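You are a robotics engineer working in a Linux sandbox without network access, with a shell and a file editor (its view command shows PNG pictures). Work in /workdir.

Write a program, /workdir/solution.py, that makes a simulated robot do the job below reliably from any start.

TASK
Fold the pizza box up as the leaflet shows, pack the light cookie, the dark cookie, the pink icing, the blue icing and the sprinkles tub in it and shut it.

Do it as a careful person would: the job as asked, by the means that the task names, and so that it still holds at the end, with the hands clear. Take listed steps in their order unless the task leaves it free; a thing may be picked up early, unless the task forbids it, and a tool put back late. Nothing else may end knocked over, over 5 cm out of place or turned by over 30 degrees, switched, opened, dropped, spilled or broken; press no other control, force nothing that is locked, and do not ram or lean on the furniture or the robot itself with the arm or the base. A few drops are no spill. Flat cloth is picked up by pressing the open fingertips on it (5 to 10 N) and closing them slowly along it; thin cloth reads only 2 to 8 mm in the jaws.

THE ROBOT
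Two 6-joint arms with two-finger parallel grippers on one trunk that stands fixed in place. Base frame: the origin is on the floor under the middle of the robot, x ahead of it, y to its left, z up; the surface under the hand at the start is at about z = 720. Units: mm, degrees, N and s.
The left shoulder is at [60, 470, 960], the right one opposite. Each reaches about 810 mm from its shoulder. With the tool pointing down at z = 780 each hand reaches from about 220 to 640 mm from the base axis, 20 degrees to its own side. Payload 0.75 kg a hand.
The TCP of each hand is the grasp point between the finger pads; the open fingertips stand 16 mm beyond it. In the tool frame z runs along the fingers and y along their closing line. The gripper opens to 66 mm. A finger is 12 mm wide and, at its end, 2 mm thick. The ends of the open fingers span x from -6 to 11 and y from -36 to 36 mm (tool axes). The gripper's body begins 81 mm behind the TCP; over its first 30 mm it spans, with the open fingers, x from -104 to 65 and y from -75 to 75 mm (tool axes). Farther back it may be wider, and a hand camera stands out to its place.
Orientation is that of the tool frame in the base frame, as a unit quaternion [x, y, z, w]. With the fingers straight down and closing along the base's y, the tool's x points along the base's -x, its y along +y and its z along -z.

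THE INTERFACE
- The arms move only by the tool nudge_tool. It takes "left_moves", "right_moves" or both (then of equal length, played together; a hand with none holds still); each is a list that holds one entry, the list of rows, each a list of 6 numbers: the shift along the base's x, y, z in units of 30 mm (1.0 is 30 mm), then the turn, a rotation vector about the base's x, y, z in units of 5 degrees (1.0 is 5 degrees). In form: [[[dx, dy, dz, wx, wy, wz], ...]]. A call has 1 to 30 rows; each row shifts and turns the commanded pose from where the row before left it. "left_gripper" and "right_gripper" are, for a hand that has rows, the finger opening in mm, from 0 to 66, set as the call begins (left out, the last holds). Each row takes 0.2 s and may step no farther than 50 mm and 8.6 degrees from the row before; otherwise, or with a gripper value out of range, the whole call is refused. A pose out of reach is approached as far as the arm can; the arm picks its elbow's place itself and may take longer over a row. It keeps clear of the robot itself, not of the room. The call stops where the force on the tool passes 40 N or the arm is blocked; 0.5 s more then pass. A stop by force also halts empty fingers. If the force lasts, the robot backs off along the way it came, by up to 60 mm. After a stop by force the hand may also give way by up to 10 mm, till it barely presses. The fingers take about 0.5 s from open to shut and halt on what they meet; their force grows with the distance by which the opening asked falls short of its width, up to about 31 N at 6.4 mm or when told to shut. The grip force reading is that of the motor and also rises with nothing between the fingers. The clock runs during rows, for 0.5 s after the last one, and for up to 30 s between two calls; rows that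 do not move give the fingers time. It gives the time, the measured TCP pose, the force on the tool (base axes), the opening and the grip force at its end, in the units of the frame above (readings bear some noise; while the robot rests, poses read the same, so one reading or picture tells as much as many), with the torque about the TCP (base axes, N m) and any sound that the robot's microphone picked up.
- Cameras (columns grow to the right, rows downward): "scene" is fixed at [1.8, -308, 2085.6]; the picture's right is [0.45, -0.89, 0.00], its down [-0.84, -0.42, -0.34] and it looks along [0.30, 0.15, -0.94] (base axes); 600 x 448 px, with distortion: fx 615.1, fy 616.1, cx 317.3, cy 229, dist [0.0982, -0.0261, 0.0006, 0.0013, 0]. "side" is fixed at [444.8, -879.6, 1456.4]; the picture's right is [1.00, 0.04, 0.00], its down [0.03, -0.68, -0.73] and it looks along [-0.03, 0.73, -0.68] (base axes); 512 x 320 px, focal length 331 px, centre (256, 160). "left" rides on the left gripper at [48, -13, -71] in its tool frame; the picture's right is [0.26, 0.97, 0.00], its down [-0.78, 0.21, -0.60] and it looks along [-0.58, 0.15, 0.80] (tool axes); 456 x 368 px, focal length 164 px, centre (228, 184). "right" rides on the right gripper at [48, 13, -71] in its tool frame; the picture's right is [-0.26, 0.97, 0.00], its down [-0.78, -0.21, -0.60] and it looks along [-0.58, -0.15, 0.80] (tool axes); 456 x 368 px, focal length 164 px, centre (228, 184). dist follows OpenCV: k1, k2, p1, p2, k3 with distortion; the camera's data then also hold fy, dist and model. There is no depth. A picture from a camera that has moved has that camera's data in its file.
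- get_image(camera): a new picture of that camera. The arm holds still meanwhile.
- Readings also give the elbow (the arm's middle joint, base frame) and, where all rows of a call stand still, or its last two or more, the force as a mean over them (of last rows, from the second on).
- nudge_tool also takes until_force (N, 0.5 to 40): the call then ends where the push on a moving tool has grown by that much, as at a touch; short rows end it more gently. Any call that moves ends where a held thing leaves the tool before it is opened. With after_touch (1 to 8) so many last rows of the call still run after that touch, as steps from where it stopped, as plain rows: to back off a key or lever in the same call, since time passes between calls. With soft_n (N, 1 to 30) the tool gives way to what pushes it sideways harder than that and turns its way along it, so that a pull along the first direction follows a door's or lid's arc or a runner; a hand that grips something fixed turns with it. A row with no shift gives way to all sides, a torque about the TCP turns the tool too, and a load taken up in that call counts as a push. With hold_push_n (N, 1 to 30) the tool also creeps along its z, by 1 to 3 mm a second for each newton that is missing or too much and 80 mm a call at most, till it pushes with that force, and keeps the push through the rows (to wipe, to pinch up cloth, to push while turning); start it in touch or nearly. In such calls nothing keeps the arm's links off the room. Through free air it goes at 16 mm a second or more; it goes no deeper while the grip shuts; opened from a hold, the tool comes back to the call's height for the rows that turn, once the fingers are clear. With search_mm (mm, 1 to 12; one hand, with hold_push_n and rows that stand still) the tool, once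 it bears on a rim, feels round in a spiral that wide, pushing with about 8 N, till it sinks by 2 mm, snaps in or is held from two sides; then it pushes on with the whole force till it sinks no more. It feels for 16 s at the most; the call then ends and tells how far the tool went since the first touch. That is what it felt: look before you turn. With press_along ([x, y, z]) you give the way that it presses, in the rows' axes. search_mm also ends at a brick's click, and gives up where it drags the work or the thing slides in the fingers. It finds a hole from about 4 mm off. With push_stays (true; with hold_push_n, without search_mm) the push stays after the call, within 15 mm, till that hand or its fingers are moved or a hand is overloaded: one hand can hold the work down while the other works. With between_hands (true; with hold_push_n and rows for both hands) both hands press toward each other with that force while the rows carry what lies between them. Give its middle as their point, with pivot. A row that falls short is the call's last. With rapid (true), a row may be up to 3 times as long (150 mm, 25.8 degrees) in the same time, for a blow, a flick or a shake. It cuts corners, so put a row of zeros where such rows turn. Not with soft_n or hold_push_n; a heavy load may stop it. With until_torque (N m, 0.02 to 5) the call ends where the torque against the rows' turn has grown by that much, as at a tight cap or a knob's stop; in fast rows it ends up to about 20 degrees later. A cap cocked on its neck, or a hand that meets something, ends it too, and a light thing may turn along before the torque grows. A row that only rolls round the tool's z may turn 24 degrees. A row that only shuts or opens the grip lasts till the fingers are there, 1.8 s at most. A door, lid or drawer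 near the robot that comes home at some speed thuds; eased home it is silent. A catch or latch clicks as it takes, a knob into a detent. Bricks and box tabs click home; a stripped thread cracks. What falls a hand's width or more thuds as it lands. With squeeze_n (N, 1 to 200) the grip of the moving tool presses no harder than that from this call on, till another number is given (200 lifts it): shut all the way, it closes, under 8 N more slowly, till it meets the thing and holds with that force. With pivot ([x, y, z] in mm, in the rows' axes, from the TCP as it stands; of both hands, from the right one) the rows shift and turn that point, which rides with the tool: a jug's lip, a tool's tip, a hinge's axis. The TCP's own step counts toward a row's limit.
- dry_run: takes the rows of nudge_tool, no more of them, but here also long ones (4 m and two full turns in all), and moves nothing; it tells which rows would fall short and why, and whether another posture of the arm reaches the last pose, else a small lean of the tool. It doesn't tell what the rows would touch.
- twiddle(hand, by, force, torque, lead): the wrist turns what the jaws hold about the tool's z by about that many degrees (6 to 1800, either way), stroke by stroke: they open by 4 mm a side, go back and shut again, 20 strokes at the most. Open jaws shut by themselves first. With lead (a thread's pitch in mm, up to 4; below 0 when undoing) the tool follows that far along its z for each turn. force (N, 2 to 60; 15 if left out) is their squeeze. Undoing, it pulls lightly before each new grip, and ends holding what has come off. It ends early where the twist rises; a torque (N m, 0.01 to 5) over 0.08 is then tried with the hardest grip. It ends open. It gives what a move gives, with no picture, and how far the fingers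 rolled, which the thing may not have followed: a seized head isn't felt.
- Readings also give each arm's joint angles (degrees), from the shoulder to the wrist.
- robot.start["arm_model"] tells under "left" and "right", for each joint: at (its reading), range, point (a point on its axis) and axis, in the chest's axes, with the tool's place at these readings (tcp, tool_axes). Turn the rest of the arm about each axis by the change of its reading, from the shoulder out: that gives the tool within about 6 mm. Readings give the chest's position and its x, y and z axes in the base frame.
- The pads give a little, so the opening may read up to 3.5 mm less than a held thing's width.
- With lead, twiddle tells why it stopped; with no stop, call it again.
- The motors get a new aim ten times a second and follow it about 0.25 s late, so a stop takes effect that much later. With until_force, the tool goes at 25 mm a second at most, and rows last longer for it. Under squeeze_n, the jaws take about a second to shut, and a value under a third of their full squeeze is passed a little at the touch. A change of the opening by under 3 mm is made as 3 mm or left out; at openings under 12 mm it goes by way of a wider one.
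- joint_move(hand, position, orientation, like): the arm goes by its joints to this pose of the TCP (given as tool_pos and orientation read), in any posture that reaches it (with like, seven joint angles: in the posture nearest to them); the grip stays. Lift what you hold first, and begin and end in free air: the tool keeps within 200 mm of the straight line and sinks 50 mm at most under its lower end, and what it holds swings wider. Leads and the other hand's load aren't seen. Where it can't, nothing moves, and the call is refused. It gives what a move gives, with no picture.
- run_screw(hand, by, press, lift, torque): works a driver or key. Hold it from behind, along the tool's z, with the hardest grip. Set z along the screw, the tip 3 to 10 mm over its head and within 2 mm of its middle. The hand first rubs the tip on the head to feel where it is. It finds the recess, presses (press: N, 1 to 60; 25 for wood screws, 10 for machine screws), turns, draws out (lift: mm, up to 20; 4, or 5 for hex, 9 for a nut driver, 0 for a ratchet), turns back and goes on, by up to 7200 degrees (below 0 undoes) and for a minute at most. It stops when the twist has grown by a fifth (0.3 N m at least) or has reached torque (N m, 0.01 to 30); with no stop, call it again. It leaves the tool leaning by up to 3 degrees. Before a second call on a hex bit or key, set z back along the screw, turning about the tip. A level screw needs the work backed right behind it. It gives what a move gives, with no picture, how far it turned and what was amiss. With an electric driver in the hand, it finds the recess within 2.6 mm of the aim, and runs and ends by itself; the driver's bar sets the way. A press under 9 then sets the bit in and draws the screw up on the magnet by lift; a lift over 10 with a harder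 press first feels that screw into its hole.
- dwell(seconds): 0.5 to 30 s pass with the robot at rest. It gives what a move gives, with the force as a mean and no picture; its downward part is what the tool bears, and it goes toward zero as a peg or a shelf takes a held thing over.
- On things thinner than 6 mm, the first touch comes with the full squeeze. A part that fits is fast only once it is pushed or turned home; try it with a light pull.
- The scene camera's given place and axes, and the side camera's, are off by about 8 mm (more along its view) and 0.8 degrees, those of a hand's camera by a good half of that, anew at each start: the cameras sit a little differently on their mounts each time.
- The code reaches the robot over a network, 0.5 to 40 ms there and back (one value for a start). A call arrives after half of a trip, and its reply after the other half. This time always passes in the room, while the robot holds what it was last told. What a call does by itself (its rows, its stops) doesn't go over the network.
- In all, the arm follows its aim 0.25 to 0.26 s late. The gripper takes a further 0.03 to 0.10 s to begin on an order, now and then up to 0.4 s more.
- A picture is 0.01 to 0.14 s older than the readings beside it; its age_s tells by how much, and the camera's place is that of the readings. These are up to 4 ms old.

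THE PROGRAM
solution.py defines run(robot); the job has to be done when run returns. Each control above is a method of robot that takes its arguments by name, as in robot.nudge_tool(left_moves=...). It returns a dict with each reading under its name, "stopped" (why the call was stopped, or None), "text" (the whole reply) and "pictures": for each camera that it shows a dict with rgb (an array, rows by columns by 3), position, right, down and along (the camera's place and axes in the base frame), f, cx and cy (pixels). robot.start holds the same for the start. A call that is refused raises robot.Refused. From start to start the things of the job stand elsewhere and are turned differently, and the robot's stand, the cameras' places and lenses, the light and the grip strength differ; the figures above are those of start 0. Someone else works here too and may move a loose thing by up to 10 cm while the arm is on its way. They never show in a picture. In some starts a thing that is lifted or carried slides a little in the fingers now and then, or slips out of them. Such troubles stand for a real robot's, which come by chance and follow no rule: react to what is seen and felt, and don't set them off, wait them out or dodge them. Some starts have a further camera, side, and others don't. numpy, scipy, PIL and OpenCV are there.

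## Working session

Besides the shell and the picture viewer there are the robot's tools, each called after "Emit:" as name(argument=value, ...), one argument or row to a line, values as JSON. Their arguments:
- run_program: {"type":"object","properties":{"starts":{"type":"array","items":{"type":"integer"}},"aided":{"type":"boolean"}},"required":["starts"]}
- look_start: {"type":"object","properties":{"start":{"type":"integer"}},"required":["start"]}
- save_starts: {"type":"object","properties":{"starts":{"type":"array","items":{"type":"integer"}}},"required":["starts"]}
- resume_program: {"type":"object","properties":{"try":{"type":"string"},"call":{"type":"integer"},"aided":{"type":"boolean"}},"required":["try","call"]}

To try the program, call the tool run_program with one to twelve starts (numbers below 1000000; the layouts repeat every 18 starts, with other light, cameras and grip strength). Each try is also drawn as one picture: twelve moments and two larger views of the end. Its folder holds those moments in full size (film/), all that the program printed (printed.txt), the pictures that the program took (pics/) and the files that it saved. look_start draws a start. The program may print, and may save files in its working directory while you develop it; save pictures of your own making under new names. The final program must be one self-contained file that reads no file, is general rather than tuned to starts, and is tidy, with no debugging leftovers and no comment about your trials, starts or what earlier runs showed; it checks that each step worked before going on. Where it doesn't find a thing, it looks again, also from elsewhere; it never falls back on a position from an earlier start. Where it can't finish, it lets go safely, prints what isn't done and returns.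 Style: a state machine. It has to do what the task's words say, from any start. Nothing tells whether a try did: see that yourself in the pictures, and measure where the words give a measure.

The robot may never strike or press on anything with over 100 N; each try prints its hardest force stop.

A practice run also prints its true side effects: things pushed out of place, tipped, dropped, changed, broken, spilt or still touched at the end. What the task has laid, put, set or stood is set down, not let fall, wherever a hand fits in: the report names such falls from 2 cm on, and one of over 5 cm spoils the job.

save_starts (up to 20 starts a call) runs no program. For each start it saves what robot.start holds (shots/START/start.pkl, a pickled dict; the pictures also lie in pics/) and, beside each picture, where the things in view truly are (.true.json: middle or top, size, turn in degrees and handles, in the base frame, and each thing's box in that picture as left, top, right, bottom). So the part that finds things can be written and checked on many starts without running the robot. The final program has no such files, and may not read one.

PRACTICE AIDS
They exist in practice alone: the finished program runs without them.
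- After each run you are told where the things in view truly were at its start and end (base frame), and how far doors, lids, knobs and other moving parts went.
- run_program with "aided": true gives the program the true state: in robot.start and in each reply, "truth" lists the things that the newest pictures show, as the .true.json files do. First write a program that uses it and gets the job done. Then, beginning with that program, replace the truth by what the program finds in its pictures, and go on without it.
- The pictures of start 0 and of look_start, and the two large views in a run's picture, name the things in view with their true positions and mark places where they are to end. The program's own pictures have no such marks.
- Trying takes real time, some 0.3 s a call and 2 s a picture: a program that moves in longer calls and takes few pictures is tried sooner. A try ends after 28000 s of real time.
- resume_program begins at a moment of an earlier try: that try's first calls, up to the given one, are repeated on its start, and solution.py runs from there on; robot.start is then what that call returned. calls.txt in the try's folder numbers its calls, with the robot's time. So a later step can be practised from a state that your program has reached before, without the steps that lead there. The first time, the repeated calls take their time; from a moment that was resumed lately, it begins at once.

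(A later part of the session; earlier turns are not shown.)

View /workdir/runs/051_start13/film.png

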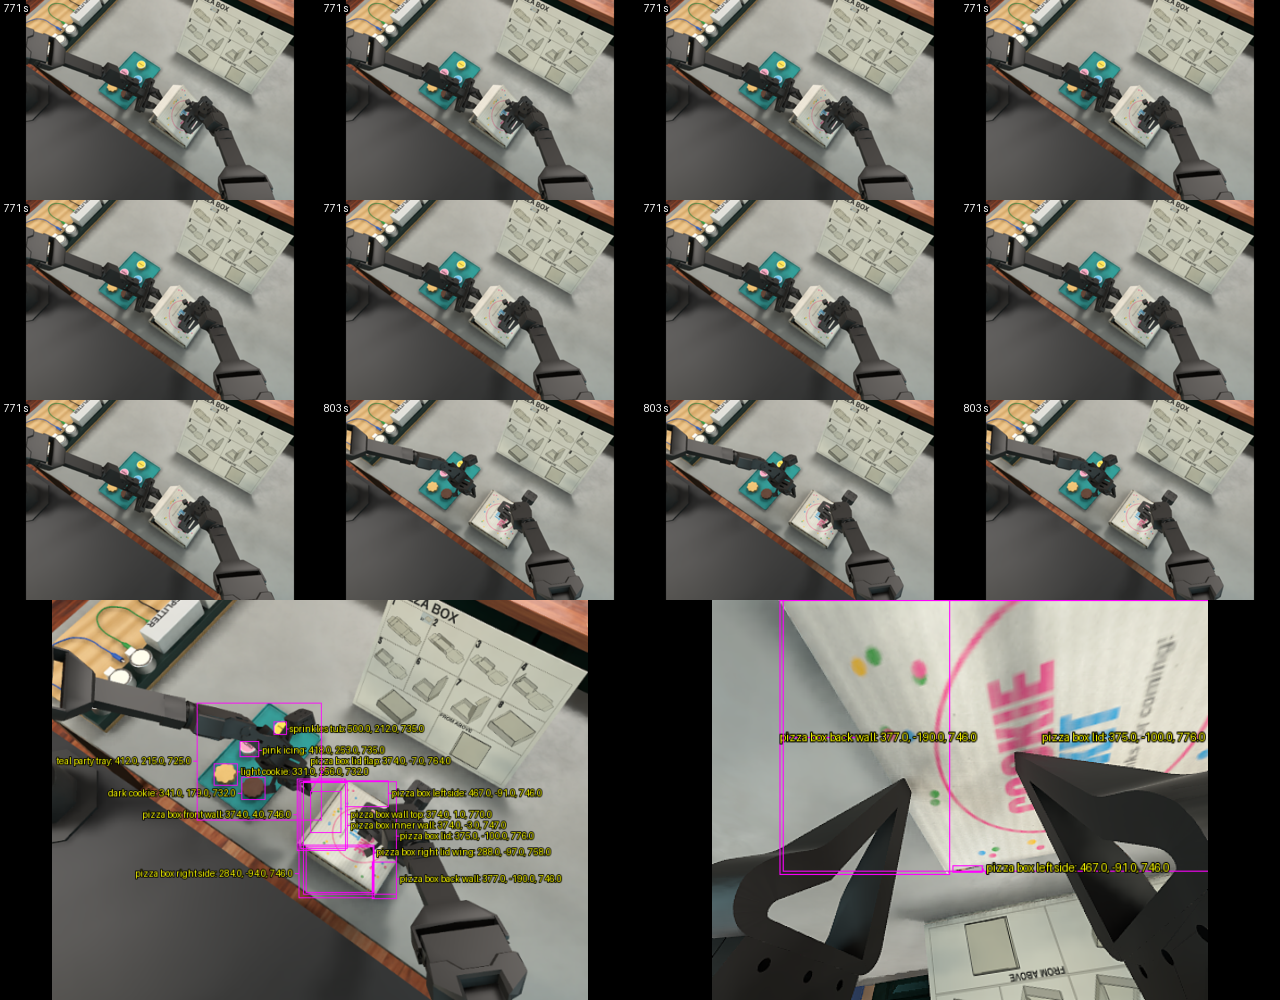

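```bash
cd /workdir; for r in 027 028 029 032 036; do echo "== $r"; sed -E 's/ F \[[^]]*\]//; s/Fz -?[0-9]+//; s/  +/ /g; s/\.0//g; s/\b(l|r)(be|s)=[-0-9.]+ ?//g' runs/${r}_start13/printed.txt | grep -v restored | cut -c1-150 | head -$([ $r = 036 ] && echo 16 || echo 30); done; sed -n '/def front3/,/def lidhinge/p' runs/029_start13/solution.py | diff - <(sed -n '/def front3/,/def lidhinge/p' dev/prim0.py) | head -5 | cut -c1-200
```

```text
== 027
 option (1,) 22
325.1 carried r [ 492.6 -397. 745.1] e [0.4 1.1 0.8] g 1.9 33.1 | [402, -386, 724] 174 t1 lfe=78 fw=0.6 wt=0.9 rfe=85.5
 option (-1,) 14.7
347.9 tipped r [ 361.3 -271.2 737.9] e [ 1. 1. -1.] g 1.9 33 | [405, -353, 794] 174 t49 rfe=88.6 fw=48.7 wt=0.8 lfe=80.5 bw=-2.5
354.1 up r [ 360.9 -287.8 823.9] e [2.2 0. 0.6] g 19.7 0.1 | [399, -387, 722] 173 t0 rfe=86.3 wt=0.8 fw=25.4 lfe=80.5 
 option (1,) 4.1
Traceback (most recent call last):
 File "solution.py", line 259, in run
 s.move_box((400, -390), 175); s.tip_over(-1); s.front1()
 ~~~~~~~~^^
 File "solution.py", line 253, in front1
 a.jump(p + back + 60 * Z, R); a.line(p + back, R); a.pic('side'); a.line(p, R); a.show('under'); a.pic('side')
 ~~~~~~^^^^^^^^^^^^^^^^^^^^^^
 File "solution.py", line 136, in g
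 r = f(s, *a, **k)
 File "solution.py", line 62, in jump
 q = s.solve(p, R); s.way = np.sign(q - s.q); s.q = q; s.push = np.zeros(3); s.trim[:] = 0
 File "solution.py", line 59, in solve
 assert margin(s.h, p, R) > -3, (p, ik(s.h, p, R))
 ^^^^^^^^^^^^^^^^^^^^^^
AssertionError: (array([ 428.2, -174.6, 851.1]), array([ 49.8, 70.3, 27.3, -34.4, 127. , 46.8]))
== 028
 option (-30, -1) 9.2
359.9 under r [ 413. -263.4 743.9] e [-0.8 -1.1 0.6] g 39.8 0 | [399, -387, 722] 173 t0 wt=0.8 fw=25.4 rfe=86.3 lfe=80.5 
361.3 shut r [ 413.3 -263.9 744.1] e [-0.4 -1.6 0.8] g 1.9 32.7 | [399, -389, 722] 173 t0 wt=-1.7 fw=34.9 iw=-1.2 rfe=86.1 lfe=80.5 
373.4 front up r [ 409.7 -291.6 759.8] e [-0.6 -0.5 2.5] g 1.9 33.5 | [403, -387, 722] 174 t0 wt=-2 fw=90.2 iw=-1.5 rfe=89.7 lfe=89.7 
377.1 free r [ 412.1 -269.6 750.8] e [-0.6 1.3 0.5] g 19.7 0.2 | [402, -388, 722] 174 t0 wt=-1.5 fw=50.8 iw=-1.5 rfe=86.2 lfe=81.4 
378.8 out r [ 378.4 -223.4 806.3] e [0.3 0.3 1.5] g 19.7 0.2 | [402, -388, 722] 174 t0 iw=-1.5 wt=-1.5 rfe=86.2 fw=50.8 lfe=81.4 
 option (0, 1) 16.5
385.2 shut r [ 419.4 -237.4 792.2] e [ 1.7 -0.2 0.7] g 1.9 33.2 | [402, -389, 722] 174 t0 fw=51.6 lfe=81.4 rfe=86.2 
386.9 a r [ 415.7 -257.3 802.5] e [ 0.3 2.1 -0.2] g 1.9 33 | [401, -389, 722] 174 t0 iw=6.4 wt=6.1 fw=60.9 lfe=82.8 rfe=86.1 
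389.5 b r [ 411.1 -300.3 808.4] e [-0.1 -0.3 1.6] g 1.9 33.1 | [401, -389, 721] 174 t0 iw=13.8 wt=13.6 fw=84 lfe=88.3 rfe=88.7 
392.2 c r [ 407.3 -338.5 790.5] e [ 0.2 0.5 -1.1] g 1.9 33.4 | [399, -400, 721] 174 t0 iw=14.9 wt=48.4 fw=91.6 lfe=98.6 rfe=105.4 
393.6 75 r [ 406.7 -342.3 785.1] e [0.1 1.2 2. ] g 10.6 2.5 | [399, -401, 721] 174 t0 iw=14.1 wt=52.1 fw=91.5 lfe=98.9 rfe=104.3 
395 88 r [ 405.9 -347.5 775.2] e [-0.2 0.4 2.3] g 18.2 2.6 | [399, -402, 721] 174 t0 iw=16.2 wt=61.3 fw=91.2 lfe=99.1 rfe=100 
396.5 100 r [ 405.7 -351.7 765.1] e [-0.1 -0.3 1.4] g 24.7 2.1 | [399, -402, 721] 174 t0 iw=17.5 wt=72.9 fw=90.8 lfe=98.1 rfe=98.2 
398.1 112 r [ 405.7 -354.2 757.3] e [ 0.1 -0.6 1.4] g 30.2 1.5 | [400, -401, 721] 174 t0 iw=16.9 wt=83.9 fw=90.7 lfe=96.8 rfe=97 
399.9 125 r [ 406.5 -353.4 752.2] e [ 0.8 -1.1 1.3] g 30 0 | [400, -400, 721] 174 t0 iw=15.4 wt=96.9 fw=90.4 lfe=89.9 rfe=93.1 
401.4 138 r [ 408.3 -350.4 748.6] e [ 2.3 -1.3 2.2] g 29.8 0.6 | [401, -398, 721] 174 t0 iw=24.9 wt=98.2 fw=90.5 lfe=90 rfe=92 
403 150 r [ 409.6 -345.3 745.5] e [ 3.1 -0.7 2.2] g 29.5 0.1 | [402, -396, 721] 174 t0 iw=36.9 wt=98.3 fw=90.5 lfe=90 rfe=90.8 
411.6 held r [ 411.5 -343.9 745.9] e [5. 0.7 2.6] g 29.8 0.1 | [404, -394, 721] 173 t0 iw=36.5 wt=97.7 fw=90.5 lfe=90 rfe=90 
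415.1 up r [ 406.6 -357.9 823.4] e [ 1.5 -0.4 -1.4] g 29.8 0.1 | [404, -394, 722] 173 t0 iw=18.4 wt=57.3 fw=52.4 lfe=83.8 rfe=86.3 
== 029
 option (0, 1) 22
418.8 touch r [ 419.3 -266.4 790. ] e [ 0.5 -1. -1. ] g 63.6 0 | [404, -394, 722] 173 t0 iw=18.4 wt=59.7 fw=52.3 rfe=86.2 
420.4 a r [ 415.7 -285.3 783.9] e [-0.7 1.1 -0.5] g 63.6 0.1 | [403, -396, 722] 173 t0 iw=20.6 wt=69.9 fw=60.6 rfe=86.2 
421.9 b r [ 413.9 -300.7 773.7] e [-0.6 0.6 1.5] g 63.8 0 | [403, -396, 721] 173 t0 wt=76.4 iw=24.3 fw=72 rfe=88.9 
423.4 c r [ 413.5 -309.1 759.2] e [-0.1 0.1 1.6] g 63.8 0.2 | [403, -396, 721] 173 t0 wt=84.7 iw=28.9 fw=82.8 rfe=96.2 
424.3 20 r [ 413.2 -318.8 760.4] e [ 0.7 -0.1 1. ] g 45.8 6.6 | [404, -399, 722] 173 t1 iw=39.9 wt=78.8 fw=83.1 rfe=91.5 
425.6 32 r [ 415.2 -317.2 755.4] e [ 2.5 -0.3 3.1] g 42.5 5.7 | [405, -399, 721] 173 t0 iw=55 wt=70.8 fw=83.9 rfe=89.1 
426.3 44 r [ 414.3 -315. 745.5] e [ 1.3 -0.5 -0.4] g 35.5 0.5 | [405, -397, 721] 173 t0 iw=48 wt=90 fw=87.5 rfe=89.4 
427.6 55 r [ 414.6 -313.1 740.7] e [ 1.3 -1.3 -0.5] g 30 0.8 | [404, -397, 721] 173 t0 iw=51.1 fw=88.4 wt=96.4 rfe=89.5 
428.9 66 r [ 416.5 -309. 738.6] e [ 2.8 -0.4 1. ] g 25 1.5 | [405, -395, 721] 173 t0 iw=58.9 fw=88.6 wt=96.8 rfe=89.5 
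430.2 78 r [ 417.8 -306. 738.4] e [ 3.7 -1.1 3.3] g 20.9 19.6 | [406, -394, 721] 173 t0 iw=67.3 fw=88.7 wt=93.1 rfe=89.5 
431.5 90 r [ 418. -303.4 738.7] e [ 3.4 -2.5 4.5] g 18 23.6 | [406, -392, 721] 172 t0 iw=81 fw=88.6 wt=84 rfe=89.5 
432.6 shut r [ 418. -303.2 738.7] e [ 3.4 -2.3 4.5] g 17.8 22.6 | [406, -392, 721] 172 t0 iw=82.2 fw=88.6 wt=83.2 rfe=89.5 
17.8
right_finger_force: 22.6
right_joint angles: [25.5, 31.8, 0, 108.7, -3.2, 39.8, 31.1]
right_elbow: [249.1, -380.1, 1183]
right joints allow a turn about the tool's z of: [140, -200]
chest position: [-0.2, 0.3, 960.2]
chest axes: [[1, 0, 0002], [0, 1, 0], [-0002, 0, 1]]
433.8 open r [ 414.7 -300.8 733.7] e [ 0.1 0.1 -0.6] g 22.1 1.5 | [405, -388, 722] 173 t0 iw=74.2 fw=88.6 wt=88.4 rfe=89.5 
435.4 up r [ 415.2 -299.6 804.3] e [0.6 1.4 0.1] g 22.3 1.9 | [405, -384, 775] 172 t11 iw=72.2 fw=88.5 wt=88.1 rfe=89.5 bw=0.7
== 032
435.4 3 r [ 420.4 -302.5 740.3] e [-0.2 0.2 -0.6] g 8.4 32.1 | [408, -396, 722] 172 t0 iw=105.3 fw=90.5 wt=75 
436.7 6 r [ 420.7 -302.8 740.3] e [ 0.1 -0. -0.6] g 8.9 32.9 | [408, -396, 722] 172 t0 iw=102.3 fw=90.5 wt=78.1 
 HEARD 437.4 heard: click, click
437.4 9 r [ 420.6 -302.4 741.7] e [-0. 0.3 0.8] g 9.6 33 | [408, -396, 723] 172 t1 iw=100.6 fw=90.5 wt=79.9 bw=0.9
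438.8 12 r [ 421.1 -302.4 743.3] e [0.5 0.4 2.5] g 10.8 32.8 | [408, -396, 724] 172 t1 iw=99.7 fw=90.5 wt=80.8 bw=1.5
440.1 15 r [ 421.5 -301.9 743.7] e [0.9 0.9 2.9] g 12.5 33.1 | [408, -396, 724] 172 t2 iw=99.2 fw=90.5 wt=81.3 bw=1.7
441 30 r [ 421.8 -303.8 743.6] e [ 1.2 -1.1 2.8] g 30.5 0 | [408, -396, 722] 172 t0 iw=98.1 fw=89.5 wt=81 
442.6 up r [ 421. -302.8 791.2] e [ 0.4 -0.1 0.3] g 30.5 0 | [408, -396, 722] 172 t0 wt=81 iw=98.1 fw=89.5 
444.6 over r [ 420.7 -304.6 775.8] e [ 0.2 -0.8 -0.5] g 0 22.6 | [408, -396, 722] 172 t0 wt=81 iw=98.1 fw=89.5 
445.3 5 r [ 420.5 -305.3 774.3] e [ 0. -1.5 0.1] g 0 23.6 | [408, -396, 722] 172 t0 wt=81 iw=98.1 fw=89.5 
446 10 r [ 420.5 -305.3 774.2] e [ 0. -1.5 -0. ] g 0 23 | [408, -396, 722] 172 t0 wt=81.2 iw=97.8 fw=89.5 
446.8 18 r [ 420.5 -305.5 774. ] e [-0. -1.7 -0.3] g 0 22.5 | [408, -396, 722] 172 t0 wt=83.4 iw=95.7 fw=89.5 
447.7 up r [ 423. -304.6 793.5] e [ 2.5 -0.9 -0.7] g 0 23 | [407, -397, 722] 172 t0 wt=83.5 iw=95.6 fw=89.4 
== 036
 option (1,) 13.1
458.4 carried r [ 312 -269 744] e [-1 -1 -1] g 1.9 33 | [404, -259, 723] 184 t1 wt=83.5
 option (1,) 19.7
470.3 153 r [ 335 -319 747] e [-1 -1 -2] g 1.9 33 | [402, -260, 722] 185 t0 wt=83.5
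478.8 held r [ 334 -319 747] e [-3 -2 -2] g 1.9 33 | [400, -260, 722] 185 t0 wt=83.5
484.1 up r [ 366 -355 820] e [ 2 -1 1] g 29.8 0 | [391, -253, 722] 190 t0 wt=83.5
 option (1,) 22
493.7 153 r [ 469 -293 747] e [-2 0 -2] g 1.9 33.1 | [399, -246, 722] 185 t0 wt=83.5
502.3 held r [ 470 -293 747] e [-0 1 -2] g 1.9 32.8 | [399, -246, 722] 185 t0 wt=83.5
507.4 up r [ 455 -335 819] e [1 1 0] g 29.8 0 | [400, -245, 721] 185 t0 wt=83.5
 option ((-12, -1),) 21.9
524.6 tipped r [ 352 -359 738] e [ 2 0 -1] g 1.9 33 | [405, -282, 795] 185 t50 bw=49.8 wt=83.5
531 up r [ 349 -343 824] e [0 1 0] g 19.7 0 | [402, -248, 721] 185 t0 bw=18.8 l=-1 wt=83.5
 option (22, -1) 21
535.5 at r [ 430 -582 804] e [ 0 1 -0] g 55.7 0 | [402, -248, 721] 185 t0 bw=16.7 l=-2 
537 shut r [ 429 -581 802] e [-0 1 -2] g 1.9 33 | [402, -248, 721] 185 t0 bw=18.3 l=-1.4 lf=5.1 
14,16c14
< def run(robot):
<     s = Job(robot); a = s.a
<     s.front3()
---
```

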